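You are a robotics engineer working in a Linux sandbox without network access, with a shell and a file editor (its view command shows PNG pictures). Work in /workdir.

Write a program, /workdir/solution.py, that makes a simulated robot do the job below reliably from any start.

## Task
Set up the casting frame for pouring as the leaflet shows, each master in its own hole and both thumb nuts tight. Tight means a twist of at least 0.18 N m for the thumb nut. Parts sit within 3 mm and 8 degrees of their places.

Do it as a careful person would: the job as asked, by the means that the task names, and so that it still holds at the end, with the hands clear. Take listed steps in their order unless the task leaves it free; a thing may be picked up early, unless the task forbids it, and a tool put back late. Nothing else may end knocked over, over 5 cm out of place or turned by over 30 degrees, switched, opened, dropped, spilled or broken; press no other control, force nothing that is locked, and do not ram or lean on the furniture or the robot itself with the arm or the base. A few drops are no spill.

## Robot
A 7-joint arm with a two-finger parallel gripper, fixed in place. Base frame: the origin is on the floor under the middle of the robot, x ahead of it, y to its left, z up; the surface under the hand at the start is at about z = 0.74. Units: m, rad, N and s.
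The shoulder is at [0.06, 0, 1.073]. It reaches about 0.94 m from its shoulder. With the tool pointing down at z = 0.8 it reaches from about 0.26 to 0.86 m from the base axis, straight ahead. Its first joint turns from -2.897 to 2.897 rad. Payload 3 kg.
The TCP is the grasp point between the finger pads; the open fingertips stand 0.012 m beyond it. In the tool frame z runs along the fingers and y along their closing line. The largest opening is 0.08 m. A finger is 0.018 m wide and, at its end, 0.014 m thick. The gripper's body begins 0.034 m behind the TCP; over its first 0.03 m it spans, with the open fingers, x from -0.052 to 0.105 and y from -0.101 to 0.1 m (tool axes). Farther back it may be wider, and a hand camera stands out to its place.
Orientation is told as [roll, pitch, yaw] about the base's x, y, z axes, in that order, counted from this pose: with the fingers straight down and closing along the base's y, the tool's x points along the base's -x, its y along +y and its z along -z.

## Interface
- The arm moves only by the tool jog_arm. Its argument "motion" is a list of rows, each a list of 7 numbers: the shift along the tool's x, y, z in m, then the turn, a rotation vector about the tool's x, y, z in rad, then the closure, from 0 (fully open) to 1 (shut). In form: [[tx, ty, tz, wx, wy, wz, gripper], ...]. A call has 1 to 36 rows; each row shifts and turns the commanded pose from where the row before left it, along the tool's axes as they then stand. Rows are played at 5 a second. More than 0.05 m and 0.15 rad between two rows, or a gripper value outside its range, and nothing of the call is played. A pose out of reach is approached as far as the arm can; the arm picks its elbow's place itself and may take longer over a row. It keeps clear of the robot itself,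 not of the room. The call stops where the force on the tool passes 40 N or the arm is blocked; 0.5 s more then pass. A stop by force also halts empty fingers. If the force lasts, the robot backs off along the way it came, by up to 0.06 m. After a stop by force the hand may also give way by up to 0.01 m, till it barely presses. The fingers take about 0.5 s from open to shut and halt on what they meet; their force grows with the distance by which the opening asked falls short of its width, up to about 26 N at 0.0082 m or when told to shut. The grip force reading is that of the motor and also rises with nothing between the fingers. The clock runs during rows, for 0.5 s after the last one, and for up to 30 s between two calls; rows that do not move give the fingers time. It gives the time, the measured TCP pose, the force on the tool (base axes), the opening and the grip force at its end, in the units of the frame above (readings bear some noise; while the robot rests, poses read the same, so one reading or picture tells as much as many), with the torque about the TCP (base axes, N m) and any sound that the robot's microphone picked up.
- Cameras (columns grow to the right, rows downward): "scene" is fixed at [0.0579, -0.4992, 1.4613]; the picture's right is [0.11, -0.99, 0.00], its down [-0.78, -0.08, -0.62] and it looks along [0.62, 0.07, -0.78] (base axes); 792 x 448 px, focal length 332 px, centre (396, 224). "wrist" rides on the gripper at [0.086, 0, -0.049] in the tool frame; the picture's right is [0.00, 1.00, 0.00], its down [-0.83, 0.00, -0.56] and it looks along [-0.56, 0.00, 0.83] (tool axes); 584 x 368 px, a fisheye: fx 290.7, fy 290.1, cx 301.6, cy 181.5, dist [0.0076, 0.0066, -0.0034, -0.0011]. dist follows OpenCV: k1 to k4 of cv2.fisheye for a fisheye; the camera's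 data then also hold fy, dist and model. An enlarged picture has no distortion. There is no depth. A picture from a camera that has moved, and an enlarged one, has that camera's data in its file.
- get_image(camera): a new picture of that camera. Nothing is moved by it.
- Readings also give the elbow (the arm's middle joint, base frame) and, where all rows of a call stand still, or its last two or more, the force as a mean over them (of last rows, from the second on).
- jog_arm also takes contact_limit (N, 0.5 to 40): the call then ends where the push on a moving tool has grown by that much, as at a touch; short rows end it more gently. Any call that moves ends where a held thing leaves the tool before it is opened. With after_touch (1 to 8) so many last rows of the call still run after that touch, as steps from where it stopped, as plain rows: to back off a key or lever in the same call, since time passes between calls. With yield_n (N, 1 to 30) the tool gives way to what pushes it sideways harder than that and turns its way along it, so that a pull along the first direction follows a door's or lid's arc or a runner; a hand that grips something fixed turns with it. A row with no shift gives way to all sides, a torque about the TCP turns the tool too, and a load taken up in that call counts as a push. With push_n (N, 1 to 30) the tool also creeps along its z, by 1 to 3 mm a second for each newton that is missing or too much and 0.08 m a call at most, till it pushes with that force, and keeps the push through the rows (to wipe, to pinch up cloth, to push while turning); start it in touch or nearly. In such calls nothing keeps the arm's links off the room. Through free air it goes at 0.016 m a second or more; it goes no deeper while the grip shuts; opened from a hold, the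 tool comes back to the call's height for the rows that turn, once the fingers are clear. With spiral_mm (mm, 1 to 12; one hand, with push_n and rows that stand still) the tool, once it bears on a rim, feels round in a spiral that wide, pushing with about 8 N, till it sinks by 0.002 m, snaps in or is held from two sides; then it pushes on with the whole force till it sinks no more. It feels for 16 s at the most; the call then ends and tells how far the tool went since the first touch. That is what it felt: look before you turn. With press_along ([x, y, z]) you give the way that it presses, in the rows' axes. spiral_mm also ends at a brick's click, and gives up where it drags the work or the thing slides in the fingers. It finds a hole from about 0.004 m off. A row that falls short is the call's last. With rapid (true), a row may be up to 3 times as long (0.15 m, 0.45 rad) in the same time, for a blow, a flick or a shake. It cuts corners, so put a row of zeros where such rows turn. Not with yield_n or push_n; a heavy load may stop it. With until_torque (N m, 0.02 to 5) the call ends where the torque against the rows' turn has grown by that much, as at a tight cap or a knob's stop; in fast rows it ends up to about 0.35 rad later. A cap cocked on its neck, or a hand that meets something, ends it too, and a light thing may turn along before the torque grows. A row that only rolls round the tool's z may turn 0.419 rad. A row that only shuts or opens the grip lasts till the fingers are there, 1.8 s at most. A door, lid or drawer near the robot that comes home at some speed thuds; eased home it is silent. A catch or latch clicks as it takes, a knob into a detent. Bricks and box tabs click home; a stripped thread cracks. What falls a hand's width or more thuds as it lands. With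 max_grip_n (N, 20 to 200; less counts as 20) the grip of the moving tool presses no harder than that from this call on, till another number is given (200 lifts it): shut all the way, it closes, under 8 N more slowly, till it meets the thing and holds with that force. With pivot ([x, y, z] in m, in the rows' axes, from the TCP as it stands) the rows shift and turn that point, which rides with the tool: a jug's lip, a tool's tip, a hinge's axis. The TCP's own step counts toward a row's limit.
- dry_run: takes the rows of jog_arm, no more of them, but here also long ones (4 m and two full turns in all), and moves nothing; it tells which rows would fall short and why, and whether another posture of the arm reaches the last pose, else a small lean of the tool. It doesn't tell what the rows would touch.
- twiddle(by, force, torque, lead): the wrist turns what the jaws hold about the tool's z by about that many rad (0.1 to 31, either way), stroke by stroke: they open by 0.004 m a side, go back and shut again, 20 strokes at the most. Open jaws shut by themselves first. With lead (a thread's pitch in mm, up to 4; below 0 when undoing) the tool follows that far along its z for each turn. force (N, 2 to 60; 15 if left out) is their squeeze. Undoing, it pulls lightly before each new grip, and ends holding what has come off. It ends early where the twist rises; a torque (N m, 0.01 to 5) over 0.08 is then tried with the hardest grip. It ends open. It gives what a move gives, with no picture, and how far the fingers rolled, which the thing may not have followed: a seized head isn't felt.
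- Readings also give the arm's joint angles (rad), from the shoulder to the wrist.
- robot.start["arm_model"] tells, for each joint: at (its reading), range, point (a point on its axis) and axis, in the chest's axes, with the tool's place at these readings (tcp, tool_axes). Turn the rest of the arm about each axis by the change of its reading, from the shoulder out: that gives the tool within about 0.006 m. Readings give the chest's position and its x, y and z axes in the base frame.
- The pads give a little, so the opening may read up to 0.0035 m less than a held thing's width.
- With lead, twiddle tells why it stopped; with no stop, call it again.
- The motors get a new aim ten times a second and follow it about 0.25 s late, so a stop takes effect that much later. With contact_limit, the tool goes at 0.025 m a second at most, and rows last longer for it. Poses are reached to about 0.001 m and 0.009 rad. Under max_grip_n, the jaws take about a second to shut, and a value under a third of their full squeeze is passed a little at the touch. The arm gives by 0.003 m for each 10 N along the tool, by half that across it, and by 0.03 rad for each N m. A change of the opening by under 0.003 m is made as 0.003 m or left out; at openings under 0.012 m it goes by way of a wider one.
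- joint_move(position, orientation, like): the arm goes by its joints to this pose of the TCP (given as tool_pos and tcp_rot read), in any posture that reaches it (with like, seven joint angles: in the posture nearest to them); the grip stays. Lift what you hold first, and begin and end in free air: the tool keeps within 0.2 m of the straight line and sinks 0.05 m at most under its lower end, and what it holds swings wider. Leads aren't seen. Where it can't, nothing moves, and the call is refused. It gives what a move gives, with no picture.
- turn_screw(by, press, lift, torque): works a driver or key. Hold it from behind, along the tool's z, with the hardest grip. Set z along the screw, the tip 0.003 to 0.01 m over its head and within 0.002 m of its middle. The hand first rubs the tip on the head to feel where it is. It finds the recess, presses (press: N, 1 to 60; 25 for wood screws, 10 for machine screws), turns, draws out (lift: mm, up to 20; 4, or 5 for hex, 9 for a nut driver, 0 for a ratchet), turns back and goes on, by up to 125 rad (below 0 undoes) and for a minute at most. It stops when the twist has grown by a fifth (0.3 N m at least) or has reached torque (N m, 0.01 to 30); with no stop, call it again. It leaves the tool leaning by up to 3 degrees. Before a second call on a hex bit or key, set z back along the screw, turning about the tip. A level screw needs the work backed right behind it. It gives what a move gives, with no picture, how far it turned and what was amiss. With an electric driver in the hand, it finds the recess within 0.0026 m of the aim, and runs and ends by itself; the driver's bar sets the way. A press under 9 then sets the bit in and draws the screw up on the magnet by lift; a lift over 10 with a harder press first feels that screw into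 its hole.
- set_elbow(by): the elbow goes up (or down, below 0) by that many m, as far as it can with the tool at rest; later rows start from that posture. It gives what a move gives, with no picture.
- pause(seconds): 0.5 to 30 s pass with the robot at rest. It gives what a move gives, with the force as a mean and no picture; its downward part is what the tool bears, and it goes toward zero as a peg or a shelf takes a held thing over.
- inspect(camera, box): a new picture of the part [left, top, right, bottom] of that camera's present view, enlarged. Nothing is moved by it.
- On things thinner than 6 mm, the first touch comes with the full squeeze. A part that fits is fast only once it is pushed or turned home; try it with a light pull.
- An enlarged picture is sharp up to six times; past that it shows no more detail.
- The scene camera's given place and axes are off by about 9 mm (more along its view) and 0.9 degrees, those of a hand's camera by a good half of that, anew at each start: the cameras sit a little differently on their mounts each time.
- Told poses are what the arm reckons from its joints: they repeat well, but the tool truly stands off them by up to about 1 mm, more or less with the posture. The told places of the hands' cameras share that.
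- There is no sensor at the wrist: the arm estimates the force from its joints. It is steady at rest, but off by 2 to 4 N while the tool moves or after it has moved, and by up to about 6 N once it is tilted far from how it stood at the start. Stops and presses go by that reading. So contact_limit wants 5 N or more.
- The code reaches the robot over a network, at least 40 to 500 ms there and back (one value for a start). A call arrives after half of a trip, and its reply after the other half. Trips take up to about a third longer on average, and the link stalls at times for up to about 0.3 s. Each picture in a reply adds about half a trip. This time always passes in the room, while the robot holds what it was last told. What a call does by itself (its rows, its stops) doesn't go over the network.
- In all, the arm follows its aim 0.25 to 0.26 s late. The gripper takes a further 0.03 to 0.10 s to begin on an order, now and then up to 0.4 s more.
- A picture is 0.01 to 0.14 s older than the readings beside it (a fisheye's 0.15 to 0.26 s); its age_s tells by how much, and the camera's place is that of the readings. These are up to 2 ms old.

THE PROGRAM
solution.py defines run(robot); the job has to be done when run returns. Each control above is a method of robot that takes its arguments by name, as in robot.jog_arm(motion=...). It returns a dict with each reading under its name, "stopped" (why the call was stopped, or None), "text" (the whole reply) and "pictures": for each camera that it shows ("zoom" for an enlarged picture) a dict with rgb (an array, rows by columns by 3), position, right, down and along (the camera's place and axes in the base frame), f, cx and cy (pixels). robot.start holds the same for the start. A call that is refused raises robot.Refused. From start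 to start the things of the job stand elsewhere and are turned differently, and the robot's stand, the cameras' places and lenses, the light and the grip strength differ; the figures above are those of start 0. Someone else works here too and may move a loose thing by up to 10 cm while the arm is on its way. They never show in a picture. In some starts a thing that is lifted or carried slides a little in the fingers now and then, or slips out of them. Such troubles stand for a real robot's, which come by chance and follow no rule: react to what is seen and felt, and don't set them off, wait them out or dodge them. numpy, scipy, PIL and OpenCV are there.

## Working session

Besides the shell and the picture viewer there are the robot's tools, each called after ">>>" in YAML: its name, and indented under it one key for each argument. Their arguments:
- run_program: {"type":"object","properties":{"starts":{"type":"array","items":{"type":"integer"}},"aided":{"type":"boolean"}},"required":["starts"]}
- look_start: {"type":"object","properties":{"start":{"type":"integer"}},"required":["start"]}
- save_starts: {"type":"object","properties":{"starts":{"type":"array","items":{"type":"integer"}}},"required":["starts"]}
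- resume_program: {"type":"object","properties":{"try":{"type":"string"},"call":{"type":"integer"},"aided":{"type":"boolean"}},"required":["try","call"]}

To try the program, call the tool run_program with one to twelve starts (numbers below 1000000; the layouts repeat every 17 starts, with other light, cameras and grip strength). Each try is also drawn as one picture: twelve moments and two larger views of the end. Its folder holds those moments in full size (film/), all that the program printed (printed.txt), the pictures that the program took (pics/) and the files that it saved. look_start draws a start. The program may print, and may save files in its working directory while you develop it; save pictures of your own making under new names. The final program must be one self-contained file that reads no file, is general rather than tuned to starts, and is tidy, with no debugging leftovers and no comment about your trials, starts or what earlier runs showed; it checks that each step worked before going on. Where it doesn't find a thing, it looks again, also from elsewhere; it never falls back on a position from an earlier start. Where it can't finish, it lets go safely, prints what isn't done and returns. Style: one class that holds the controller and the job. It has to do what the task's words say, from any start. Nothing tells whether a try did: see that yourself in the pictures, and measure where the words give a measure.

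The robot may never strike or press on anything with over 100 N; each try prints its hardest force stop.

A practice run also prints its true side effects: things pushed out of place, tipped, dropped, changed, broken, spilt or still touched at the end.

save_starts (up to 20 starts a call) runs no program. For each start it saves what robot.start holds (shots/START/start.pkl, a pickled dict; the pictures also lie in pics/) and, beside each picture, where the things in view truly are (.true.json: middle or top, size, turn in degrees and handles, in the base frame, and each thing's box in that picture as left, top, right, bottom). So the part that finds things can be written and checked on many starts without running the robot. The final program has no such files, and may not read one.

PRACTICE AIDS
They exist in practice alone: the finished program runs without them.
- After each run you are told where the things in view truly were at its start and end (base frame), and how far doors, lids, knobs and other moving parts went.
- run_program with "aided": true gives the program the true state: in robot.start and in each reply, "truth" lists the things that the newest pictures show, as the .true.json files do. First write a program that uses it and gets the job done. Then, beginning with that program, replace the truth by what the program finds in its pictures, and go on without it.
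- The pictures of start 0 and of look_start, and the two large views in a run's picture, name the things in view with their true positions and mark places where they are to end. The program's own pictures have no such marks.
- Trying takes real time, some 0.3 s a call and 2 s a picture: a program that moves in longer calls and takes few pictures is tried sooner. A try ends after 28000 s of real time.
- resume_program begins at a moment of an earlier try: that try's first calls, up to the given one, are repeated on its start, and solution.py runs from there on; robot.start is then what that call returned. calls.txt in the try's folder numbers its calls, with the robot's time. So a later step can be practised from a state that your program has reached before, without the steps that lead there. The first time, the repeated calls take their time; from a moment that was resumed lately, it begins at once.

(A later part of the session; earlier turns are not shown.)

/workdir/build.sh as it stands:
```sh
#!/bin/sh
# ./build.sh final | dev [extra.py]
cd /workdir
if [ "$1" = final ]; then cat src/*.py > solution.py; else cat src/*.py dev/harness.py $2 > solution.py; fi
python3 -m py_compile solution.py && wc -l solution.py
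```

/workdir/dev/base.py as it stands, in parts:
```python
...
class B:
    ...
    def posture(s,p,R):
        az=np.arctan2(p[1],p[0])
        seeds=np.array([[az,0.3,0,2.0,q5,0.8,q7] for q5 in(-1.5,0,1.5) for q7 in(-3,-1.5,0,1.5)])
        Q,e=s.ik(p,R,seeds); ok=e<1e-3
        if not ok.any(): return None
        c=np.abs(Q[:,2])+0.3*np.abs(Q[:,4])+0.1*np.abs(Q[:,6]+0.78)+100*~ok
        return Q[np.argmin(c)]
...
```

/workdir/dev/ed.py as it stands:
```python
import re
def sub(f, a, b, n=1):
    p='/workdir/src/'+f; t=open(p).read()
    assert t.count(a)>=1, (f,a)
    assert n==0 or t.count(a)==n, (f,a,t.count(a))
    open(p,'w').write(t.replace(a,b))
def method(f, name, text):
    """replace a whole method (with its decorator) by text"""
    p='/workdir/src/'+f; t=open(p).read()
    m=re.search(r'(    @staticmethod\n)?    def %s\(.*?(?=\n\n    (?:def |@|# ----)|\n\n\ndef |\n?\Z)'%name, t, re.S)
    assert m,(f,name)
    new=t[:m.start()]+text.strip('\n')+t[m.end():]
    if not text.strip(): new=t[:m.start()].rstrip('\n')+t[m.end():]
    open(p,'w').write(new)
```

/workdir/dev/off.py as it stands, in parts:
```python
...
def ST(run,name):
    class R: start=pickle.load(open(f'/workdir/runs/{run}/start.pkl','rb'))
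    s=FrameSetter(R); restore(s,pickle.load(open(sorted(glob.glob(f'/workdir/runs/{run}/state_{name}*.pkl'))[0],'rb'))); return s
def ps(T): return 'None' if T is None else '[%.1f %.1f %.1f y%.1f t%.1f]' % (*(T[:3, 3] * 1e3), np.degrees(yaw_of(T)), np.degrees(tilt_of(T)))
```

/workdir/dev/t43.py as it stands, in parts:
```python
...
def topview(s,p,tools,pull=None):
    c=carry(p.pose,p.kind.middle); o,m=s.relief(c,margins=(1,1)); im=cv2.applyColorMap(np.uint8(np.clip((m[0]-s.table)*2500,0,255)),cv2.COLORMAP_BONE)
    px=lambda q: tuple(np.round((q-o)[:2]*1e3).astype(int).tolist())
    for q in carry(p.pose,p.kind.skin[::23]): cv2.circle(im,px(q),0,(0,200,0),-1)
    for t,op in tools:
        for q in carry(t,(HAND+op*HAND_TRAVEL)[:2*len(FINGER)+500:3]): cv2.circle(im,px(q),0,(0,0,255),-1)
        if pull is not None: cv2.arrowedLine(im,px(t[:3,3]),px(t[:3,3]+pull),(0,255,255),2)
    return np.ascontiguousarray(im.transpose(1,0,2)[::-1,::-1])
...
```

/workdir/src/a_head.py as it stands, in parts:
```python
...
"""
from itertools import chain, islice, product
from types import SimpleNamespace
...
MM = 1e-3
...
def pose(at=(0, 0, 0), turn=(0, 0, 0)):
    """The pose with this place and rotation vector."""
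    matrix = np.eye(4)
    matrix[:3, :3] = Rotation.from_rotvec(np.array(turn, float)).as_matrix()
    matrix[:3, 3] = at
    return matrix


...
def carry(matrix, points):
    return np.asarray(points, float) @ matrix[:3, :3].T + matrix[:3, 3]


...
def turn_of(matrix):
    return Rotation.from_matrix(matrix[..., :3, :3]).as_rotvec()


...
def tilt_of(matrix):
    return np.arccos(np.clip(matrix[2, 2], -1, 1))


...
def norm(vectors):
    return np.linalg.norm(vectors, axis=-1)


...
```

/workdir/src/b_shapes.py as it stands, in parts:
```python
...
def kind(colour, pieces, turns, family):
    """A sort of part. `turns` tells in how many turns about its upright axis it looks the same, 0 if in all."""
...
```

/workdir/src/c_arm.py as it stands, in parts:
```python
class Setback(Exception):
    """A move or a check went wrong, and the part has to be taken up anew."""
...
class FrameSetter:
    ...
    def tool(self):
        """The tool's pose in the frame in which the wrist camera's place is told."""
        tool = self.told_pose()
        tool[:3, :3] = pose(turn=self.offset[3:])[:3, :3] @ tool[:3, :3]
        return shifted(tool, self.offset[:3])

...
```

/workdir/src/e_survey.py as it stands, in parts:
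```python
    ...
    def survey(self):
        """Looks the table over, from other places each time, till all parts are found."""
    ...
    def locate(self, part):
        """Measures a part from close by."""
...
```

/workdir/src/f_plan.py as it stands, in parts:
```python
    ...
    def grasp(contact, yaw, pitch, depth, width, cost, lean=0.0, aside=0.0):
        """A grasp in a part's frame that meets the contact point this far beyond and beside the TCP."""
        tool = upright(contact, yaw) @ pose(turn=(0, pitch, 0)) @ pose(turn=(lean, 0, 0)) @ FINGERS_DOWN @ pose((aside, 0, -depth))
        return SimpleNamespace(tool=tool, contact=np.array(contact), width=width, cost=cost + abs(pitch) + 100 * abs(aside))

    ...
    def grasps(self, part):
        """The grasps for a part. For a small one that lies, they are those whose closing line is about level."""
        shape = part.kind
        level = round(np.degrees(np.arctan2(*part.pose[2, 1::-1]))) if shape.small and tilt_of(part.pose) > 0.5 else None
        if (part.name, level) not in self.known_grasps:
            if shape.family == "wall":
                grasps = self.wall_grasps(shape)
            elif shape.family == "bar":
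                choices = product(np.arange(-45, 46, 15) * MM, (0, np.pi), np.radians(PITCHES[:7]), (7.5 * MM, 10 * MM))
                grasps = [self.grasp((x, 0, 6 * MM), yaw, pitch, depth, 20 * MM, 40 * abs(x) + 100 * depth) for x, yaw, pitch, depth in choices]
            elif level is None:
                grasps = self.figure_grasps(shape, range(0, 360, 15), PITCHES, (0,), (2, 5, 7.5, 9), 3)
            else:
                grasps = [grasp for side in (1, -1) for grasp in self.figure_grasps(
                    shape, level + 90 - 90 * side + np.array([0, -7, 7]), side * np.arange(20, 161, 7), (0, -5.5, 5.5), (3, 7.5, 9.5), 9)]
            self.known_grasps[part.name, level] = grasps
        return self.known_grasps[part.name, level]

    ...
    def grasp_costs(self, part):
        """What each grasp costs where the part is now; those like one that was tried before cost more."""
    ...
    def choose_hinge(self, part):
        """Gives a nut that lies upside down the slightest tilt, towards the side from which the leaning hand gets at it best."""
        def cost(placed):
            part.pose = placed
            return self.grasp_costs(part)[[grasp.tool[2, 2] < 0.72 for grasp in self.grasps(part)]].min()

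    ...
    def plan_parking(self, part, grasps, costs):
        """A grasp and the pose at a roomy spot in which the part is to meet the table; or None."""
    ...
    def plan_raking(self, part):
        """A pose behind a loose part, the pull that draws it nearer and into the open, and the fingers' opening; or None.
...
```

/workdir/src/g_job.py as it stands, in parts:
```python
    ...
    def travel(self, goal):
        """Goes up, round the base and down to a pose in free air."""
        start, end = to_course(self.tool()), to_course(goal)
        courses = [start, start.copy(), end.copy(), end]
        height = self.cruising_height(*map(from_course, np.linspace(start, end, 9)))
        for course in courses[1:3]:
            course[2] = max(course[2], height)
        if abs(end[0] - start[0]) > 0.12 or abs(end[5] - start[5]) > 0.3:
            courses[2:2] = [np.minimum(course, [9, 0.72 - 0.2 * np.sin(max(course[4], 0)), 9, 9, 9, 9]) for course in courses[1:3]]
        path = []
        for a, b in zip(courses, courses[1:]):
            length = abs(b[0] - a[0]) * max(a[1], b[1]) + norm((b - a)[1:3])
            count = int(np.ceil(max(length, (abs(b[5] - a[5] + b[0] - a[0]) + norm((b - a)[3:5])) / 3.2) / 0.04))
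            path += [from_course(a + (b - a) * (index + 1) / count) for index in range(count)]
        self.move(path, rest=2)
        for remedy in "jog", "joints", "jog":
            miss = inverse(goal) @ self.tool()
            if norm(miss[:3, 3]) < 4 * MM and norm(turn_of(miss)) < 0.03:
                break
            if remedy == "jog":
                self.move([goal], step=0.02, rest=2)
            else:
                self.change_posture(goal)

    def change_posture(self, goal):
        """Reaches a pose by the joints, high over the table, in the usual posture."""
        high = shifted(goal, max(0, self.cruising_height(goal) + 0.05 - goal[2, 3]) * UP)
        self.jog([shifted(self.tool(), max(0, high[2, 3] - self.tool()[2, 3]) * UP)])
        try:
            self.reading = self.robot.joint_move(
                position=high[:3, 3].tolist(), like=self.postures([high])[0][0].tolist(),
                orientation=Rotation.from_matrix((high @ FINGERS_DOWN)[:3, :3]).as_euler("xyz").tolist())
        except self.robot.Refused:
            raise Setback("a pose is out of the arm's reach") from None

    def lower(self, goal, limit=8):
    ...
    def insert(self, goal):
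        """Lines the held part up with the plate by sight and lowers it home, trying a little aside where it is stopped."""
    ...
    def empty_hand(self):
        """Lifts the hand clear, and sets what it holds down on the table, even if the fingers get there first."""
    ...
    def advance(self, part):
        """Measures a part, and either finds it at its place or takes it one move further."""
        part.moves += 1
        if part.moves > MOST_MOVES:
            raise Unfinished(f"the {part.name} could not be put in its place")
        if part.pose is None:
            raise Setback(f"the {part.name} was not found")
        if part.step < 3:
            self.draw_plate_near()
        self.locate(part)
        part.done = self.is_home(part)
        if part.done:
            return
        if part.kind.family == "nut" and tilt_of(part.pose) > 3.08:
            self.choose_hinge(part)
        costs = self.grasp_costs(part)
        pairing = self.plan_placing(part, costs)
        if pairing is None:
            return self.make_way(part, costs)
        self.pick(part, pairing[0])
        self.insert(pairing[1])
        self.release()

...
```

>>> run_program:
  starts: [301,304,306,316]
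  aided: true

```text
start 301: the program ran to its end; ended at 1069 s after 498 calls; force stops 0; side effects: none; picture: runs/024_start301/film.png
truly, at the start (base frame, m): casting plate middle [0.646, -0.008, 0.794], turned -82.0 degrees; locating cone middle [0.531, -0.169, 0.754], turned 23.0 degrees; owl master middle [0.443, -0.327, 0.77], turned 7.0 degrees; cat master middle [0.822, -0.238, 0.768], turned -14.0 degrees; rabbit master middle [0.752, -0.292, 0.767], turned -142.0 degrees; penguin master middle [0.499, -0.079, 0.767], turned 81.0 degrees; mushroom master middle [0.468, -0.25, 0.765], turned -37.0 degrees; pawn master middle [0.451, -0.377, 0.769], turned 140.0 degrees; locating cone middle [0.826, -0.073, 0.754], turned -94.0 degrees; long wall middle [0.623, 0.287, 0.782], turned -58.0 degrees; short wall middle [0.542, 0.236, 0.782], turned -58.0 degrees; long wall middle [0.663, 0.313, 0.782], turned -58.0 degrees; short wall middle [0.582, 0.261, 0.782], turned -58.0 degrees; clamp bar middle [0.847, -0.33, 0.746], turned -6.0 degrees; thumb nut middle [0.817, 0.06, 0.747], turned 153.0 degrees; thumb nut middle [0.711, -0.207, 0.747], turned 69.0 degrees
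truly, at the end (base frame, m): casting plate middle [0.645, -0.008, 0.794], turned -82.0 degrees; locating cone middle [0.531, -0.169, 0.754], turned 23.0 degrees; owl master middle [0.443, -0.327, 0.77], turned 7.0 degrees; cat master middle [0.822, -0.238, 0.768], turned -14.0 degrees; rabbit master middle [0.752, -0.292, 0.767], turned -142.0 degrees; penguin master middle [0.499, -0.079, 0.767], turned 81.0 degrees; mushroom master middle [0.468, -0.25, 0.765], turned -37.0 degrees; pawn master middle [0.451, -0.377, 0.769], turned 140.0 degrees; locating cone middle [0.826, -0.073, 0.754], turned -94.0 degrees; long wall middle [0.623, 0.287, 0.782], turned -58.0 degrees; short wall middle [0.542, 0.236, 0.782], turned -58.0 degrees; long wall middle [0.663, 0.313, 0.782], turned -58.0 degrees; short wall middle [0.582, 0.261, 0.782], turned -58.0 degrees; clamp bar middle [0.847, -0.33, 0.746], turned -6.0 degrees; thumb nut middle [0.659, -0.113, 0.847], turned 12.0 degrees; thumb nut middle [0.63, 0.097, 0.847], turned 96.0 degrees
Trying again: the thumb nut slipped out of the fingers.
Trying again: the thumb nut slipped out of the fingers.
Trying again: the thumb nut slipped out of the fingers.
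Trying again: the thumb nut slipped out of the fingers.
The casting frame is set up.

start 304: the program ran to its end; ended at 587 s after 293 calls; force stops 0; side effects: none; picture: runs/024_start304/film.png
truly, at the start (base frame, m): casting plate middle [0.625, -0.065, 0.794], turned -9.0 degrees; locating cone middle [0.408, -0.277, 0.754], turned 35.0 degrees; owl master middle [0.547, -0.483, 0.77], turned 131.0 degrees; cat master middle [0.603, -0.474, 0.768], turned -30.0 degrees; rabbit master middle [0.44, -0.18, 0.767], turned 66.0 degrees; penguin master middle [0.781, -0.238, 0.767], turned 106.0 degrees; mushroom master middle [0.794, -0.367, 0.765], turned -153.0 degrees; pawn master middle [0.509, -0.189, 0.769], turned 72.0 degrees; locating cone middle [0.435, -0.068, 0.754], turned 130.0 degrees; long wall middle [0.678, 0.195, 0.782], turned -74.0 degrees; short wall middle [0.586, 0.169, 0.782], turned -74.0 degrees; long wall middle [0.725, 0.208, 0.782], turned -74.0 degrees; short wall middle [0.632, 0.182, 0.782], turned -74.0 degrees; clamp bar middle [0.715, -0.325, 0.746], turned -90.0 degrees; thumb nut middle [0.462, 0.075, 0.747], turned -101.0 degrees; thumb nut middle [0.793, -0.005, 0.747], turned -31.0 degrees
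truly, at the end (base frame, m): casting plate middle [0.624, -0.065, 0.794], turned -9.0 degrees; locating cone middle [0.408, -0.277, 0.754], turned 35.0 degrees; owl master middle [0.547, -0.483, 0.77], turned 131.0 degrees; cat master middle [0.603, -0.474, 0.768], turned -30.0 degrees; rabbit master middle [0.44, -0.18, 0.767], turned 66.0 degrees; penguin master middle [0.781, -0.238, 0.767], turned 106.0 degrees; mushroom master middle [0.794, -0.367, 0.765], turned -153.0 degrees; pawn master middle [0.509, -0.189, 0.769], turned 72.0 degrees; locating cone middle [0.435, -0.068, 0.754], turned 130.0 degrees; long wall middle [0.678, 0.195, 0.782], turned -74.0 degrees; short wall middle [0.586, 0.169, 0.782], turned -74.0 degrees; long wall middle [0.725, 0.208, 0.782], turned -74.0 degrees; short wall middle [0.632, 0.182, 0.782], turned -74.0 degrees; clamp bar middle [0.715, -0.325, 0.746], turned -90.0 degrees; thumb nut middle [0.729, -0.081, 0.847], turned 172.0 degrees; thumb nut middle [0.519, -0.049, 0.847], turned -38.0 degrees
Trying again: the thumb nut slipped out of the fingers.
Trying again: the thumb nut slipped out of the fingers.
Trying again: the thumb nut slipped out of the fingers.
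The casting frame is set up.

start 306: the program ran to its end; ended at 993 s after 470 calls; force stops 0; side effects: none; picture: runs/024_start306/film.png
truly, at the start (base frame, m): casting plate middle [0.638, -0.043, 0.794], turned -88.0 degrees; locating cone middle [0.802, -0.122, 0.754], turned 135.0 degrees; owl master middle [0.618, -0.555, 0.77], turned 51.0 degrees; cat master middle [0.567, -0.214, 0.768], turned -113.0 degrees; rabbit master middle [0.501, -0.138, 0.767], turned 132.0 degrees; penguin master middle [0.784, -0.413, 0.767], turned -34.0 degrees; mushroom master middle [0.739, -0.293, 0.765], turned -140.0 degrees; pawn master middle [0.707, -0.37, 0.769], turned -22.0 degrees; locating cone middle [0.665, -0.511, 0.754], turned 177.0 degrees; long wall middle [0.657, 0.231, 0.782], turned -101.0 degrees; short wall middle [0.563, 0.25, 0.782], turned -101.0 degrees; long wall middle [0.704, 0.221, 0.782], turned -101.0 degrees; short wall middle [0.61, 0.24, 0.782], turned -101.0 degrees; clamp bar middle [0.457, -0.367, 0.746], turned 107.0 degrees; thumb nut middle [0.457, 0.14, 0.747], turned 84.0 degrees; thumb nut middle [0.802, -0.057, 0.747], turned 137.0 degrees
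truly, at the end (base frame, m): casting plate middle [0.638, -0.043, 0.794], turned -88.0 degrees; locating cone middle [0.368, -0.551, 0.754], turned 82.0 degrees; owl master middle [0.618, -0.555, 0.77], turned 51.0 degrees; cat master middle [0.567, -0.214, 0.768], turned -113.0 degrees; rabbit master middle [0.501, -0.138, 0.767], turned 132.0 degrees; penguin master middle [0.784, -0.413, 0.767], turned -34.0 degrees; mushroom master middle [0.739, -0.293, 0.765], turned -140.0 degrees; pawn master middle [0.707, -0.37, 0.769], turned -22.0 degrees; locating cone middle [0.665, -0.511, 0.754], turned 177.0 degrees; long wall middle [0.657, 0.231, 0.782], turned -101.0 degrees; short wall middle [0.563, 0.25, 0.782], turned -101.0 degrees; long wall middle [0.704, 0.221, 0.782], turned -101.0 degrees; short wall middle [0.61, 0.24, 0.782], turned -101.0 degrees; clamp bar middle [0.457, -0.367, 0.746], turned 107.0 degrees; thumb nut middle [0.642, -0.149, 0.847], turned 76.0 degrees; thumb nut middle [0.852, -0.092, 0.747], turned -27.0 degrees
Trying again: the thumb nut has been moved.
Trying again: the thumb nut slipped out of the fingers.
Trying again: the thumb nut slipped out of the fingers.
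Trying again: there is no way to grasp the thumb nut.
Trying again: there is no way to grasp the thumb nut.
Trying again: the thumb nut slipped out of the fingers.
The casting frame is set up.

start 316: the program ran to its end; ended at 477 s after 239 calls; force stops 0; side effects: none; picture: runs/024_start316/film.png
truly, at the start (base frame, m): casting plate middle [0.66, 0.015, 0.794], turned -90.0 degrees; locating cone middle [0.771, -0.011, 0.754], turned 167.0 degrees; owl master middle [0.472, -0.331, 0.77], turned 154.0 degrees; cat master middle [0.797, -0.376, 0.768], turned -157.0 degrees; rabbit master middle [0.663, -0.385, 0.767], turned -173.0 degrees; penguin master middle [0.413, -0.107, 0.767], turned 104.0 degrees; mushroom master middle [0.71, -0.185, 0.765], turned 97.0 degrees; pawn master middle [0.557, 0.133, 0.769], turned -100.0 degrees; locating cone middle [0.455, -0.062, 0.754], turned -78.0 degrees; long wall middle [0.551, 0.304, 0.782], turned -89.0 degrees; short wall middle [0.455, 0.303, 0.782], turned -89.0 degrees; long wall middle [0.599, 0.304, 0.782], turned -89.0 degrees; short wall middle [0.503, 0.303, 0.782], turned -89.0 degrees; clamp bar middle [0.824, -0.295, 0.746], turned -168.0 degrees; thumb nut middle [0.513, 0.045, 0.747], turned -144.0 degrees; thumb nut middle [0.403, 0.047, 0.747], turned -72.0 degrees
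truly, at the end (base frame, m): casting plate middle [0.66, 0.015, 0.794], turned -90.0 degrees; locating cone middle [0.771, -0.011, 0.754], turned 167.0 degrees; owl master middle [0.472, -0.331, 0.77], turned 154.0 degrees; cat master middle [0.797, -0.376, 0.768], turned -157.0 degrees; rabbit master middle [0.663, -0.385, 0.767], turned -173.0 degrees; penguin master middle [0.413, -0.107, 0.767], turned 104.0 degrees; mushroom master middle [0.71, -0.185, 0.765], turned 97.0 degrees; pawn master middle [0.557, 0.133, 0.769], turned -100.0 degrees; locating cone middle [0.455, -0.062, 0.754], turned -78.0 degrees; long wall middle [0.551, 0.304, 0.782], turned -89.0 degrees; short wall middle [0.455, 0.303, 0.782], turned -89.0 degrees; long wall middle [0.599, 0.304, 0.782], turned -89.0 degrees; short wall middle [0.503, 0.303, 0.782], turned -89.0 degrees; clamp bar middle [0.824, -0.295, 0.746], turned -168.0 degrees; thumb nut middle [0.66, 0.121, 0.847], turned -135.0 degrees; thumb nut middle [0.66, -0.091, 0.847], turned -81.0 degrees
Trying again: the thumb nut slipped out of the fingers.
Trying again: the thumb nut slipped out of the fingers.
The casting frame is set up.
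```

```bash
cd /workdir; for r in 024_start301 024_start306; do echo == $r; cut -c1-200 runs/$r/log.txt | grep -v " lower False\| fit v\|fit_plate\|empty_hand\|set_down\|force on the tool changed"; done
```

```text
== 024_start301
   0.0 #0  EXP 12 namespace(skip=('master', 'wall', 'bar'), drop={13: 6, 14: 6}, tighten=False, over=0.0)
  45.9 #22  calibrate True n8 mount [ 2.1 -1.1 -5.7] [ -3.7   1.3 -10.4] plate [646.0 -8.4 739.4 y-82.1 t0.0]
  81.1 #42  spot_parts v11 missing [] tilted ['cone[532.0 -169.3 741.7 y-5.8 t7.4]']
  81.1 #42  ===== review
 124.2 #48  review ['cone', 'mushroom', 'penguin', 'pawn', 'cone', 'rabbit', 'owl', 'cat']
 124.2 #48  ===== thumb nut move 0 13 real 156
 137.2 #54  fit_anew v24 [817.8 59.3 739.6 y-24.7 t0.0] 0.90
 137.2 #54  plan_placing at [ 0.2  0.2 14. ] pitch 0 w 29.9 goal [631.5 96.7 832.2 y-22.1 t0.0]
 156.7 #64  pick width 28.8 force [-1.4, -0.8, -0.7] [ 0.3 -0.  13.6] [ -0.2  -0.1 -45. ]
 156.7 #64  DROPPING thumb nut in row 6
 161.2 #66  SETBACK in advance the thumb nut slipped out of the fingers
 194.8 #88  spot_parts v28 missing [] tilted ['thumb nut[724.8 85.3 753.4 y-2.4 t180.0]']
 194.8 #88  ===== review
 221.8 #94  review ['cone', 'mushroom', 'penguin', 'pawn', 'cone', 'rabbit', 'owl', 'cat']
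 221.8 #94  ===== thumb nut move 1 13 real 244
 234.6 #100  fit_anew v41 [711.3 -207.5 739.5 y11.9 t0.0] 0.84
 234.6 #100  plan_placing at [ 0.3 -0.1 14. ] pitch 0 w 29.9 goal [631.4 96.5 832.2 y37.9 t0.0]
 253.4 #110  pick width 28.7 force [-1.0, 1.0, 0.1] [-0.3 -0.1 14.3] [-0.4  0.2 15.1]
 257.7 #112  measure_held [-0.4  0.1 14.2] [-0.1 -0.1 15. ]
 265.9 #118  measure_held [-0.4  0.1 14.2] [-0.2 -0.1 15.1]
 272.5 #122  insert [0.6 0.1 7.8 y0.0 t0.2]
 278.1 #126  ===== thumb nut move 2 13 real 307
 288.9 #132  fit_anew v49 [630.9 96.9 840.1 y21.6 t0.2] 0.86
 288.9 #132  is_home True [0.5 0.3 7.9 y-0.0 t0.2]
 288.9 #132  ===== thumb nut move 0 14 real 317
 300.8 #138  fit_anew v52 [725.3 85.9 753.6 y-2.2 t180.0] 0.78
 300.8 #138  plan_parking thumb nut at [ 0.6 -0.1 -2.8] pitch 153 w 30.0 goal [448.0 470.0 753.5 y-105.0 t179.8]
 324.5 #148  pick width 29.1 force [1.1, -0.2, -1.8] [-2.1 -0.   2.6] [  9.5 152.6   2.5]
 330.5 #150  measure_held [-1.9  0.   2.7] [  9.5 152.6   3. ] TRUE d[ 0.3  1.2 -0.5] tilt 180 vs 180
 346.1 #158  ===== thumb nut move 1 14 real 370
 358.2 #164  fit_anew v57 [447.8 470.0 753.5 y0.0 t180.0] 0.85
 358.2 #164  plan_parking thumb nut at [-0.8 -0.  -2.7] pitch 146 w 30.0 goal [355.1 370.9 756.4 y135.0 t98.5]
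 387.2 #175  pick width 29.1 force [1.0, 1.2, 1.0] [ 1.4 -0.   2.3] [-172.1    0.5   52.1]
 394.7 #177  measure_held [1.3 0.1 2.3] [-171.6    0.5   52.3] TRUE d[-0.2  0.3 -0.6] tilt 99 vs 98
 412.4 #186  ===== thumb nut move 2 14 real 430
 424.2 #192  fit_anew v62 [353.2 373.7 754.8 y-134.5 t90.0] 0.83
 424.2 #192  plan_parking thumb nut at [-9.5 -0.8 16.8] pitch 34 w 29.9 goal [436.0 494.0 739.4 y60.0 t0.0]
 445.2 #202  pick width 29.0 force [-2.9, -1.0, -4.4] [ 0.5  0.1 19.7] [-1.2 33.6 -4.9]
 450.7 #203       ! jog_arm stopped in row 24: the held thing left the tool; the command force: [-1.1, 0.3, -0.9] wrist_torque: [-0.07, -0.26, -0.12] width: 0.0 heard: thud
 450.7 #203  SETBACK in travel the thumb nut slipped out of the fingers
 486.2 #225  spot_parts v66 missing [] tilted []
 486.2 #225  ===== review
 511.1 #231  is_home True [-0.0 -0.0 7.9 y-0.0 t0.3]
 511.1 #231  review []
 511.1 #231  ===== thumb nut move 3 14 real 516
 525.5 #237  fit_anew v79 [359.8 477.6 753.5 y-1.4 t180.0] 0.83
 525.5 #237  plan_parking thumb nut at [-3.3 -0.4 -2.2] pitch 132 w 30.0 goal [504.9 497.1 756.4 y-45.0 t98.5]
 547.7 #247  pick width 28.9 force [0.6, 3.1, -0.6] [ 0.9 -0.   3.5] [ -7.8 131.9  -3.4]
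 553.6 #249  measure_held [0.6 0.1 3.6] [ -6.7 130.9  -5.1] TRUE d[-0.5  0.7  0.1] tilt 99 vs 98
 571.2 #258  ===== thumb nut move 4 14 real 571
 583.6 #264  fit_anew v84 [507.4 493.1 754.7 y-135.1 t90.0] 0.85
 583.6 #264  plan_parking thumb nut at [ 0.   5.  19.9] pitch 34 w 29.9 goal [368.0 354.0 739.4 y-150.0 t0.0]
 607.7 #274  pick width 28.5 force [0.0, 1.8, -1.0] [ 6.8 -0.1 18.8] [26.7 27.1 87.3]
 613.6 #276  measure_held [ 6.4  0.  18.8] [26.7 26.7 87.5] TRUE d[-1.   0.1  0.5] tilt 0 vs 0
 630.8 #285  ===== thumb nut move 5 14 real 624
 642.2 #291  fit_anew v89 [368.9 354.8 739.6 y-150.3 t0.0] 0.82
 642.2 #291  plan_placing at [-0.3 -0.2 14. ] pitch 0 w 29.9 goal [660.4 -113.3 832.2 y158.0 t0.0]
 661.6 #301  pick width 28.7 force [0.7, 0.1, -0.7] [ 0.6 -0.  13.6] [ -0.1   0.  150.3]
 661.6 #301  DROPPING thumb nut in row 6
 665.7 #303  SETBACK in advance the thumb nut slipped out of the fingers
 699.4 #325  spot_parts v93 missing [] tilted ['thumb nut[390.0 302.4 753.5 y18.7 t180.0]']
 699.4 #325  ===== review
 727.5 #331  is_home True [-0.2 0.1 8.4 y0.0 t0.3]
 727.5 #331  review []
 727.5 #331  ===== thumb nut move 6 14 real 712
 741.3 #337  fit_anew v106 [389.6 303.0 754.0 y19.5 t176.1] 0.87
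 741.3 #337  plan_parking thumb nut at [ 2.8  1.5 -0.7] pitch 160 w 30.0 goal [371.9 445.5 754.4 y109.5 t176.1]
 760.0 #347  pick width 29.1 force [1.0, 0.0, -1.7] [3.1 0.  1.5] [166.9  43.6  29. ]
 765.8 #349  measure_held [ 2.2 -0.   1.4] [168.1  44.   25.9] TRUE d[1.  1.  0.4] tilt 180 vs 178
 782.2 #358  ===== thumb nut move 7 14 real 758
 793.9 #364  fit_anew v111 [371.2 446.0 753.8 y15.1 t180.0] 0.82
 793.9 #364  plan_parking thumb nut at [-3.3  0.  -2.2] pitch 132 w 30.0 goal [508.9 497.1 756.4 y-45.0 t98.5]
 817.6 #374  pick width 29.1 force [2.7, 1.9, -0.1] [0.7 0.  4.4] [  0.4 132.   -0.3]
 823.7 #376  measure_held [0.9 0.1 4.6] [  0.5 131.3  -1.1] TRUE d[-0.5  1.1  0.7] tilt 99 vs 98
 840.6 #385  ===== thumb nut move 8 14 real 808
 852.6 #391  fit_anew v116 [513.1 496.8 754.9 y-135.4 t90.0] 0.89
 852.6 #391  plan_parking thumb nut at [-5.   0.2 19.9] pitch 34 w 29.9 goal [372.0 442.0 739.4 y120.0 t0.0]
 876.3 #401  pick width 28.6 force [2.9, 3.7, 0.2] [ 6.7 -0.  19.3] [ 0.5 34.2  1.8]
 882.2 #403  measure_held [ 6.5 -0.1 19.2] [-0.2 34.5  2. ] TRUE d[-0.   1.4  0.5] tilt 1 vs 1
 898.8 #412  ===== thumb nut move 9 14 real 860
 910.7 #418  fit_anew v121 [372.1 442.0 739.7 y119.7 t0.0] 0.81
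 910.7 #418  plan_placing at [ 0.2 -0.2 14. ] pitch 0 w 29.9 goal [661.0 -113.2 832.2 y53.0 t0.0]
 929.9 #428  pick width 29.5 force [-1.3, 1.0, -1.6] [ 0.3  0.  14.2] [ 0.1 -0.3 44.7]
 931.8 #429       ! jog_arm stopped in row 5: the held thing left the tool; the commande force: [-1.7, 0.4, 1.4] wrist_torque: [-0.21, -0.32, 0.05] width: 0.0 heard: thud
 931.8 #429  SETBACK in travel the thumb nut slipped out of the fingers
 967.0 #451  spot_parts v125 missing [] tilted []
 967.0 #451  ===== review
 993.3 #457  is_home True [0.0 0.0 8.2 y-0.0 t0.2]
 993.3 #457  review []
 993.3 #457  ===== thumb nut move 10 14 real 943
1008.3 #463  fit_anew v138 [375.7 436.1 739.6 y14.3 t0.0] 0.85
1008.3 #463  plan_placing at [ 0.2  0.3 14. ] pitch 0 w 29.9 goal [661.1 -113.1 832.2 y-52.0 t0.0]
1026.4 #473  pick width 29.5 force [0.1, 1.7, -1.0] [ 0.1 -0.  13.9] [  0.1  -0.2 -60.2]
1032.5 #474  travel miss [-2.2 -2.4 -0.7] [-2.29, -0.845, 1.944, 1.923, 0.929, 1.068, -0.899]
1032.5 #475  measure_held [-0.2  0.2 13.6] [  1.1  -0.3 -60.2] TRUE d[ 1.2  0.3 -0.3] tilt 1 vs 1
1040.3 #481  measure_held [-0.2  0.2 13.6] [  0.9  -0.4 -60.1] TRUE d[1.7 0.5 0.2] tilt 1 vs 0
1047.2 #485  insert [-0.2 -0.2 7.8 y0.0 t0.3]
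1053.0 #489  ===== thumb nut move 11 14 real 997
1063.8 #495  fit_anew v146 [659.4 -113.5 840.7 y1.0 t0.4] 0.83
1063.8 #495  is_home True [-0.7 -0.0 8.4 y0.0 t0.4]
1063.8 #495  ===== stand_clear
1068.7 #498  stand_clear thumb nut [0.0 0.0 8.2 y-0.0 t0.2] thumb nut [-0.7 -0.0 8.4 y0.0 t0.4]
1068.7 #498  END real 1009
== 024_start306
   0.0 #0  EXP 0 namespace(skip=('master', 'wall', 'bar'), drop={13: 4, 14: 6}, tighten=False, over=0.0)
  45.9 #22  calibrate True n8 mount [ 2.6  2.6 -4.4] [ 6.2 -5.   3.8] plate [636.4 -43.1 739.7 y-87.7 t0.0]
  79.0 #42  spot_parts v11 missing [] tilted []
  79.0 #42  ===== review
 118.3 #48  review ['cone', 'mushroom', 'penguin', 'pawn', 'cone', 'rabbit', 'owl', 'cat']
 118.3 #48  ===== thumb nut move 0 13 real 150
 130.1 #54  fit_anew v24 [455.6 139.9 739.8 y-19.4 t0.0] 0.90
 130.1 #54  plan_placing at [ 0.2  0.3 14. ] pitch 0 w 29.9 goal [632.2 63.0 832.5 y-42.7 t0.0]
 137.2 #57  SETBACK in pick the thumb nut has been moved
 170.6 #79  spot_parts v28 missing [] tilted []
 170.6 #79  ===== review
 196.3 #85  review ['cone', 'mushroom', 'penguin', 'pawn', 'cone', 'rabbit', 'owl', 'cat']
 196.3 #85  ===== thumb nut move 1 13 real 222
 208.4 #91  fit_anew v41 [800.6 -56.3 739.8 y1.4 t0.0] 0.87
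 208.4 #91  plan_placing at [ 0.3  0.1 14. ] pitch 0 w 29.9 goal [632.3 62.9 832.5 y2.3 t0.0]
 225.5 #101  pick width 29.4 force [-0.2, -2.2, -2.4] [ 0. -0. 14.] [ -0.1  -0.2 -14.8]
 225.5 #101  DROPPING thumb nut in row 4
 228.9 #103  SETBACK in advance the thumb nut slipped out of the fingers
 260.6 #125  spot_parts v45 missing [] tilted ['thumb nut[850.2 -92.3 753.8 y-1.1 t180.0]']
 260.6 #125  ===== review
 286.1 #131  review ['cone', 'mushroom', 'penguin', 'pawn', 'cone', 'rabbit', 'owl', 'cat']
 286.1 #131  ===== thumb nut move 2 13 real 307
 298.6 #137  fit_anew v58 [510.3 223.3 739.7 y93.0 t0.0] 0.88
 298.6 #137  plan_parking thumb nut at [ 0.4  1.3 16.9] pitch 12 w 29.9 goal [420.0 338.0 739.7 y-15.0 t0.0]
 320.0 #147  pick width 29.4 force [-0.4, 0.4, -2.3] [-2.4  0.  17.2] [  7.6  -9.7 -74.7]
 322.8 #148       ! jog_arm stopped in row 11: the held thing left the tool; the command force: [0.8, -1.1, -1.7] wrist_torque: [0.06, 0.17, -0.17] width: 0.0 heard: thud
 322.8 #148  SETBACK in travel the thumb nut slipped out of the fingers
 356.4 #170  spot_parts v62 missing [] tilted ['thumb nut[850.3 -92.5 753.7 y-3.5 t180.0]', 'thumb nut[377.6 357.6 728.6 y-2.5 t11.2]']
 356.4 #170  ===== review
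 382.4 #176  review ['cone', 'mushroom', 'penguin', 'pawn', 'cone', 'rabbit', 'owl', 'cat']
 382.4 #176  ===== thumb nut move 3 13 real 398
 395.4 #182  fit_anew v75 [850.9 -91.6 753.6 y-9.6 t180.0] 0.88
 395.4 #182  plan_parking thumb nut None
 410.9 #188  fit_anew v78 [801.1 -121.6 739.7 y-6.8 t0.0] 0.83
 410.9 #188  plan_parking cone at [ 0.  -0.  17.6] pitch 0 w 19.7 goal [368.0 -550.0 739.7 y-60.0 t0.0]
 429.7 #198  pick width 18.8 force [-0.7, -2.4, -2.4] [-0.1  0.  17.7] [  0.1   0.2 -14.7]
 436.3 #200  measure_held [-1.3  0.2 18. ] [  0.2  -2.3 -14.9] TRUE d[-0.3  0.7 -0.6] tilt 0 vs 2
 451.7 #208  ===== thumb nut move 4 13 real 457
 467.0 #214  fit_anew v83 [850.9 -91.5 753.7 y-177.0 t180.0] 0.84
 467.0 #214  plan_parking thumb nut None
 467.0 #214  SETBACK in advance there is no way to grasp the thumb nut
 503.6 #236  spot_parts v86 missing [] tilted ['thumb nut[850.1 -92.4 753.8 y0.1 t180.0]']
 503.6 #236  ===== review
 530.0 #242  review ['cone', 'mushroom', 'penguin', 'pawn', 'cone', 'rabbit', 'owl', 'cat']
 530.0 #242  ===== thumb nut move 5 13 real 531
 543.1 #248  fit_anew v99 [850.9 -91.7 753.8 y-10.7 t180.0] 0.87
 543.1 #248  plan_parking thumb nut None
 543.1 #248  SETBACK in advance there is no way to grasp the thumb nut
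 579.5 #270  spot_parts v102 missing [] tilted ['thumb nut[850.4 -92.5 753.8 y1.8 t180.0]', 'thumb nut[375.7 358.5 733.3 y0.8 t9.6]']
 579.5 #270  ===== review
 604.6 #276  review ['cone', 'mushroom', 'penguin', 'pawn', 'cone', 'rabbit', 'owl', 'cat']
 604.6 #276  ===== thumb nut move 0 14 real 600
 617.6 #282  fit_anew v115 [377.2 356.2 753.7 y-5.9 t180.0] 0.87
 617.6 #282  plan_parking thumb nut at [-3.3  0.  -2.2] pitch 132 w 30.0 goal [480.0 447.1 756.7 y-90.0 t98.5]
 637.8 #292  pick width 29.1 force [1.6, -0.9, 0.4] [0.4 0.  4. ] [  0.1 132.1  -0.2]
 642.9 #294  measure_held [0.5 0.4 3.9] [  1.2 132.   -2.5] TRUE d[ 0.3 -1.3 -0.8] tilt 98 vs 99
 659.3 #303  ===== thumb nut move 1 14 real 650
 670.3 #309  fit_anew v120 [485.3 445.2 754.6 y-177.7 t89.8] 0.82
 670.3 #309  plan_parking thumb nut at [ 3.   9.1 16.8] pitch 34 w 29.9 goal [344.0 470.0 739.7 y-135.0 t0.0]
 691.4 #319  pick width 28.6 force [1.1, -0.3, 0.0] [ 1.5  0.  18.9] [ 32.2  23.4 104.2]
 697.6 #321  measure_held [ 2.1  0.3 19. ] [ 32.   23.2 104.2] TRUE d[ 0.2 -0.5  0.5] tilt 0 vs 0
 713.1 #329  ===== thumb nut move 2 14 real 698
 724.7 #335  fit_anew v125 [343.8 470.5 739.7 y0.8 t0.0] 0.87
 724.7 #335  plan_placing at [-0.1  0.3 14. ] pitch 0 w 29.9 goal [641.2 -148.8 832.5 y-102.5 t0.0]
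 744.1 #345  pick width 29.4 force [0.7, -0.2, -1.4] [ 0.2 -0.  14.4] [  -0.2   -0.1 -105.2]
 744.1 #345  DROPPING thumb nut in row 6
 748.6 #347  SETBACK in advance the thumb nut slipped out of the fingers
 757.4 #350  travel miss [ 1.8 -0.1 -2.6] [-1.18, 0.122, 0.394, 2.171, -0.049, 1.08, 0.037]
 782.2 #369  spot_parts v129 missing [] tilted ['cone[366.3 -551.9 741.2 y-52.9 t6.9]', 'cone[663.4 -511.7 741.6 y-7.2 t7.2]', 'thumb nut[850.3 -92.5 753.7 y-17.1 t180.0]']
 782.2 #369  ===== review
 807.6 #375  review ['cone', 'mushroom', 'penguin', 'pawn', 'cone', 'rabbit', 'owl', 'cat']
 807.6 #375  ===== thumb nut move 3 14 real 781
 821.4 #381  fit_anew v142 [424.0 470.0 753.8 y19.9 t180.0] 0.81
 821.4 #381  plan_parking thumb nut at [-3.3  0.  -2.2] pitch 132 w 30.0 goal [552.9 469.1 756.7 y-45.0 t98.5]
 844.8 #391  pick width 29.1 force [-0.2, -0.7, 0.4] [ 0.8 -0.   3.6] [  0.2 132.    0.2]
 850.8 #393  measure_held [0.7 0.4 3.6] [  1.1 132.6  -2.5] TRUE d[ 0.5  0.1 -1.2] tilt 99 vs 99
 866.8 #402  ===== thumb nut move 4 14 real 831
 878.4 #408  fit_anew v147 [556.5 469.8 754.5 y-131.6 t90.2] 0.80
 878.4 #408  plan_parking thumb nut at [-9.5  1.  16.8] pitch 34 w 29.9 goal [428.0 326.0 739.7 y135.0 t0.0]
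 901.4 #418  pick width 28.3 force [0.1, -1.4, -0.9] [ 0.7 -0.  20.1] [ 1.6 33.9  5.9]
 906.8 #420  measure_held [ 0.9  0.2 20.2] [ 1.4 34.   5.8] TRUE d[ 0.4 -0.6 -1. ] tilt 0 vs 0
 922.9 #429  ===== thumb nut move 5 14 real 879
 934.9 #435  fit_anew v152 [427.9 326.5 739.7 y1.8 t0.0] 0.88
 934.9 #435  plan_placing at [ 0.2  0.2 14. ] pitch 0 w 29.9 goal [640.9 -148.9 832.5 y-42.7 t0.0]
 952.5 #445  pick width 29.1 force [-0.8, -1.6, -2.0] [ 0.5  0.  14.2] [  0.2   0.  -45. ]
 958.2 #447  measure_held [ 0.5  0.3 14.2] [  0.2  -0.1 -45.2] TRUE d[-1.1 -1.1 -0.2] tilt 0 vs 0
 965.8 #453  measure_held [ 0.6  0.3 14.2] [  0.1  -0.2 -45.2] TRUE d[-1.1 -0.1 -0.2] tilt 0 vs 0
 972.4 #457  insert [-0.1 1.1 7.4 y0.0 t0.2]
 978.1 #461  ===== thumb nut move 6 14 real 935
 988.8 #467  fit_anew v160 [640.9 -148.9 840.1 y-36.4 t0.5] 0.88
 988.8 #467  is_home True [0.3 1.0 7.6 y0.0 t0.5]
 988.8 #467  ===== stand_clear
 993.3 #470  stand_clear thumb nut [0.3 1.0 7.6 y0.0 t0.5]
 993.3 #470  END real 946
```

```bash
cd /workdir && grep -h "travel miss\|joint_move" runs/02[0-4]*/log.txt | cut -c1-200 | sed 's/force.*joint angles/ja/' | head -50; tail -5 runs/024_start301/calls.txt | cut -c1-300
```

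```text
 864.1 #483  travel miss [-0.9  1.  -3.3] [0.209, 0.545, -0.29, 1.89, 0.204, 0.735, -0.211]
 290.5 #148  travel miss [2.2 0.6 3.1] [-0.913, 0.099, 0.082, 2.178, -0.009, 1.079, 0.003]
 516.3 #207  travel miss [ 2.9  0.6 -0.8] [0.206, 0.562, 0.325, 1.646, -0.297, 1.035, -0.85]
1151.3 #487  travel miss [ 2.7 -0.8  1.4] [-0.672, 0.105, -0.024, 2.169, -0.002, 1.082, 0.002]
1702.4 #693  travel miss [-0.3 -0.4  3.7] [-1.021, 0.099, 0.328, 2.178, -0.038, 1.086, 0.028]
 128.6 #63  travel miss [ 2.6 -1.6  2.2] [-0.485, 0.117, -0.44, 2.171, 0.052, 1.08, -0.04]
 401.1 #220  travel miss [ 2.3 -0.8  2.8] [-0.784, 0.105, -0.133, 2.173, 0.009, 1.08, -0.007]
 569.4 #247  travel miss [ 1.8 -0.8 -2.4] [-1.171, 0.126, 0.445, 2.18, -0.052, 1.065, 0.038]
 904.6 #389  travel miss [ 2.2 -0.3  2.2] [-1.326, 0.127, 0.609, 2.18, -0.084, 1.075, 0.063]
1389.1 #591  travel miss [-3.1  0.6  0.7] [-0.166, 0.497, 0.733, 1.909, -0.305, 0.923, 1.232]
1890.0 #804  travel miss [-2.7  0.8 -1.1] [-0.068, 0.642, 0.684, 1.691, -0.354, 1.011, 1.243]
2485.2 #1219       ! joint_move  ja: [-0.75, 0.492, -0.009, 1.623, 0.007, 1.127, -0.002]
2993.8 #1501       ! joint_move  ja: [-0.74, 0.492, -0.019, 1.62, 0.01, 1.133, -0.003]
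1032.5 #474  travel miss [-2.2 -2.4 -0.7] [-2.29, -0.845, 1.944, 1.923, 0.929, 1.068, -0.899]
 757.4 #350  travel miss [ 1.8 -0.1 -2.6] [-1.18, 0.122, 0.394, 2.171, -0.049, 1.08, 0.037]
494 1063.8 s jog_arm
495 1064.2 s inspect
496 1065.9 s jog_arm
497 1067.2 s jog_arm
498 1068.7 s jog_arm
```

```bash
cd /workdir && cat > /tmp/e1.py <<'E'
import sys; sys.path.insert(0,'/workdir/dev')
from ed import *
sub('f_plan.py','return self.grasp_costs(part)[[grasp.tool[2, 2] < 0.72 for grasp in self.grasps(part)]].min()','return (self.grasp_costs(part) + [20 * (grasp.tool[2, 2] > 0.72) for grasp in self.grasps(part)]).min()')
sub('f_plan.py','side * np.arange(20, 161, 7)','side * np.arange(20, 182, 7)')
sub('g_job.py','tilt_of(part.pose) > 3.08','tilt_of(part.pose) > 3.03')
E
python3 /tmp/e1.py; cat > dev/t64.py <<'E'
from off import *
from t43 import topview
s=ST('024_start306','0214_plan'); p=s.parts[13]; p.tried=[]; t=time.time()
print(ps(p.pose),ps(s.leaflet))
s.choose_hinge(p); t1=time.time(); c=s.grasp_costs(p); r=s.plan_parking(p,s.grasps(p),c)
txt=lambda r:r and 'at %s pitch %.0f %s'%(r[0].tool[:3,3]*1e3,np.degrees(np.arccos(-r[0].tool[2,2])),ps(r[1]))
print(ps(p.pose),np.isfinite(c).sum(),txt(r),'%.0fs %.0fs'%(t1-t,time.time()-t1)); print(s.plan_raking(p))
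cv2.imwrite('../m.png',topview(s,p,[(p.pose@r[0].tool,r[0].width)] if r else []))
E
cd dev; python3 t64.py
```

```text
[850.9 -91.5 753.7 y180.0 t179.8] [871.3 -124.8 739.8 y-88.3 t0.1]
[850.9 -91.5 753.7 y-0.0 t179.8] 19 at [-0.81 -0.   -2.75] pitch 146 [476.5 460.0 756.7 y120.0 t98.5] 3s 1s
None
```

```bash
cd /workdir && cat > /tmp/e1.py <<'E'
import sys; sys.path.insert(0,'/workdir/dev')
from ed import *
sub('g_job.py','''            if norm(miss[:3, 3]) < 4 * MM and norm(turn_of(miss)) < 0.03:
''','''            twisted = self.held is None and abs(self.reading["joint angles"][2]) > 1.3
            if norm(miss[:3, 3]) < 4 * MM and norm(turn_of(miss)) < 0.03 and not twisted:
''')
sub('g_job.py','''        """Reaches a pose by the joints, high over the table, in the usual posture."""''','''        """Goes by the joints to high over a pose, in the usual posture, if the arm can."""''')
sub('g_job.py','''        try:
            self.reading = self.robot.joint_move(''','''        with suppress(self.robot.Refused):
            self.reading = self.robot.joint_move(''')
sub('g_job.py','''        except self.robot.Refused:
            raise Setback("a pose is out of the arm's reach") from None
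''','')
sub('a_head.py','from itertools','from contextlib import suppress\nfrom itertools')
E
python3 /tmp/e1.py
cat > dev/x_see.py <<'E'

def main(s):
    T = s.robot.start['truth']; s.empty_hand(); s.survey()
    def err(p):
        if p.pose is None: return 999
        c = carry(p.pose, p.kind.middle); ts = [t for t in s.all_truth if p.name in t['name'].replace('locating', '')]
        if not ts: return -1
        return min(norm(np.array(t['centre']) - c) for t in ts) * 1e3
    s.all_truth = T
    print('mount', s.mount[:3, 3] * 1e3, turn_of(s.mount) * 1e3, 'table %.1f' % (s.table * 1e3), 'gains', s.gains * 100, 'leaflet', s.leaflet is not None)
    print('survey', ' '.join('%s:%.0f' % (p.name[:4], err(p)) for p in s.parts))
    g = np.random.default_rng(int(abs(s.mount[0, 3]) * 1e7)); out = []
    scores = []; plain = s.fit_anew
    def fit_anew(*a): r = plain(*a); scores.append(r[1]); return r
    s.fit_anew = fit_anew
    for k in [g.choice([0, 4]), *g.choice([1, 2, 3, 5, 6, 7], 2, replace=False), g.choice([8, 9, 10, 11]), 12, g.choice([13, 14])]:
        p = s.parts[k]
        if p.pose is None: continue
        try: s.locate(p); out.append('%s:%.1f/%.2f/t%.0f' % (p.name[:4], err(p), scores[-1], np.degrees(tilt_of(p.pose))))
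        except Setback as e: out.append('%s:LOST(%s)' % (p.name, scores[-1:]))
    print('locate', ' '.join(out))
E
./build.sh dev dev/x_see.py
```

```text
1981 solution.py
```

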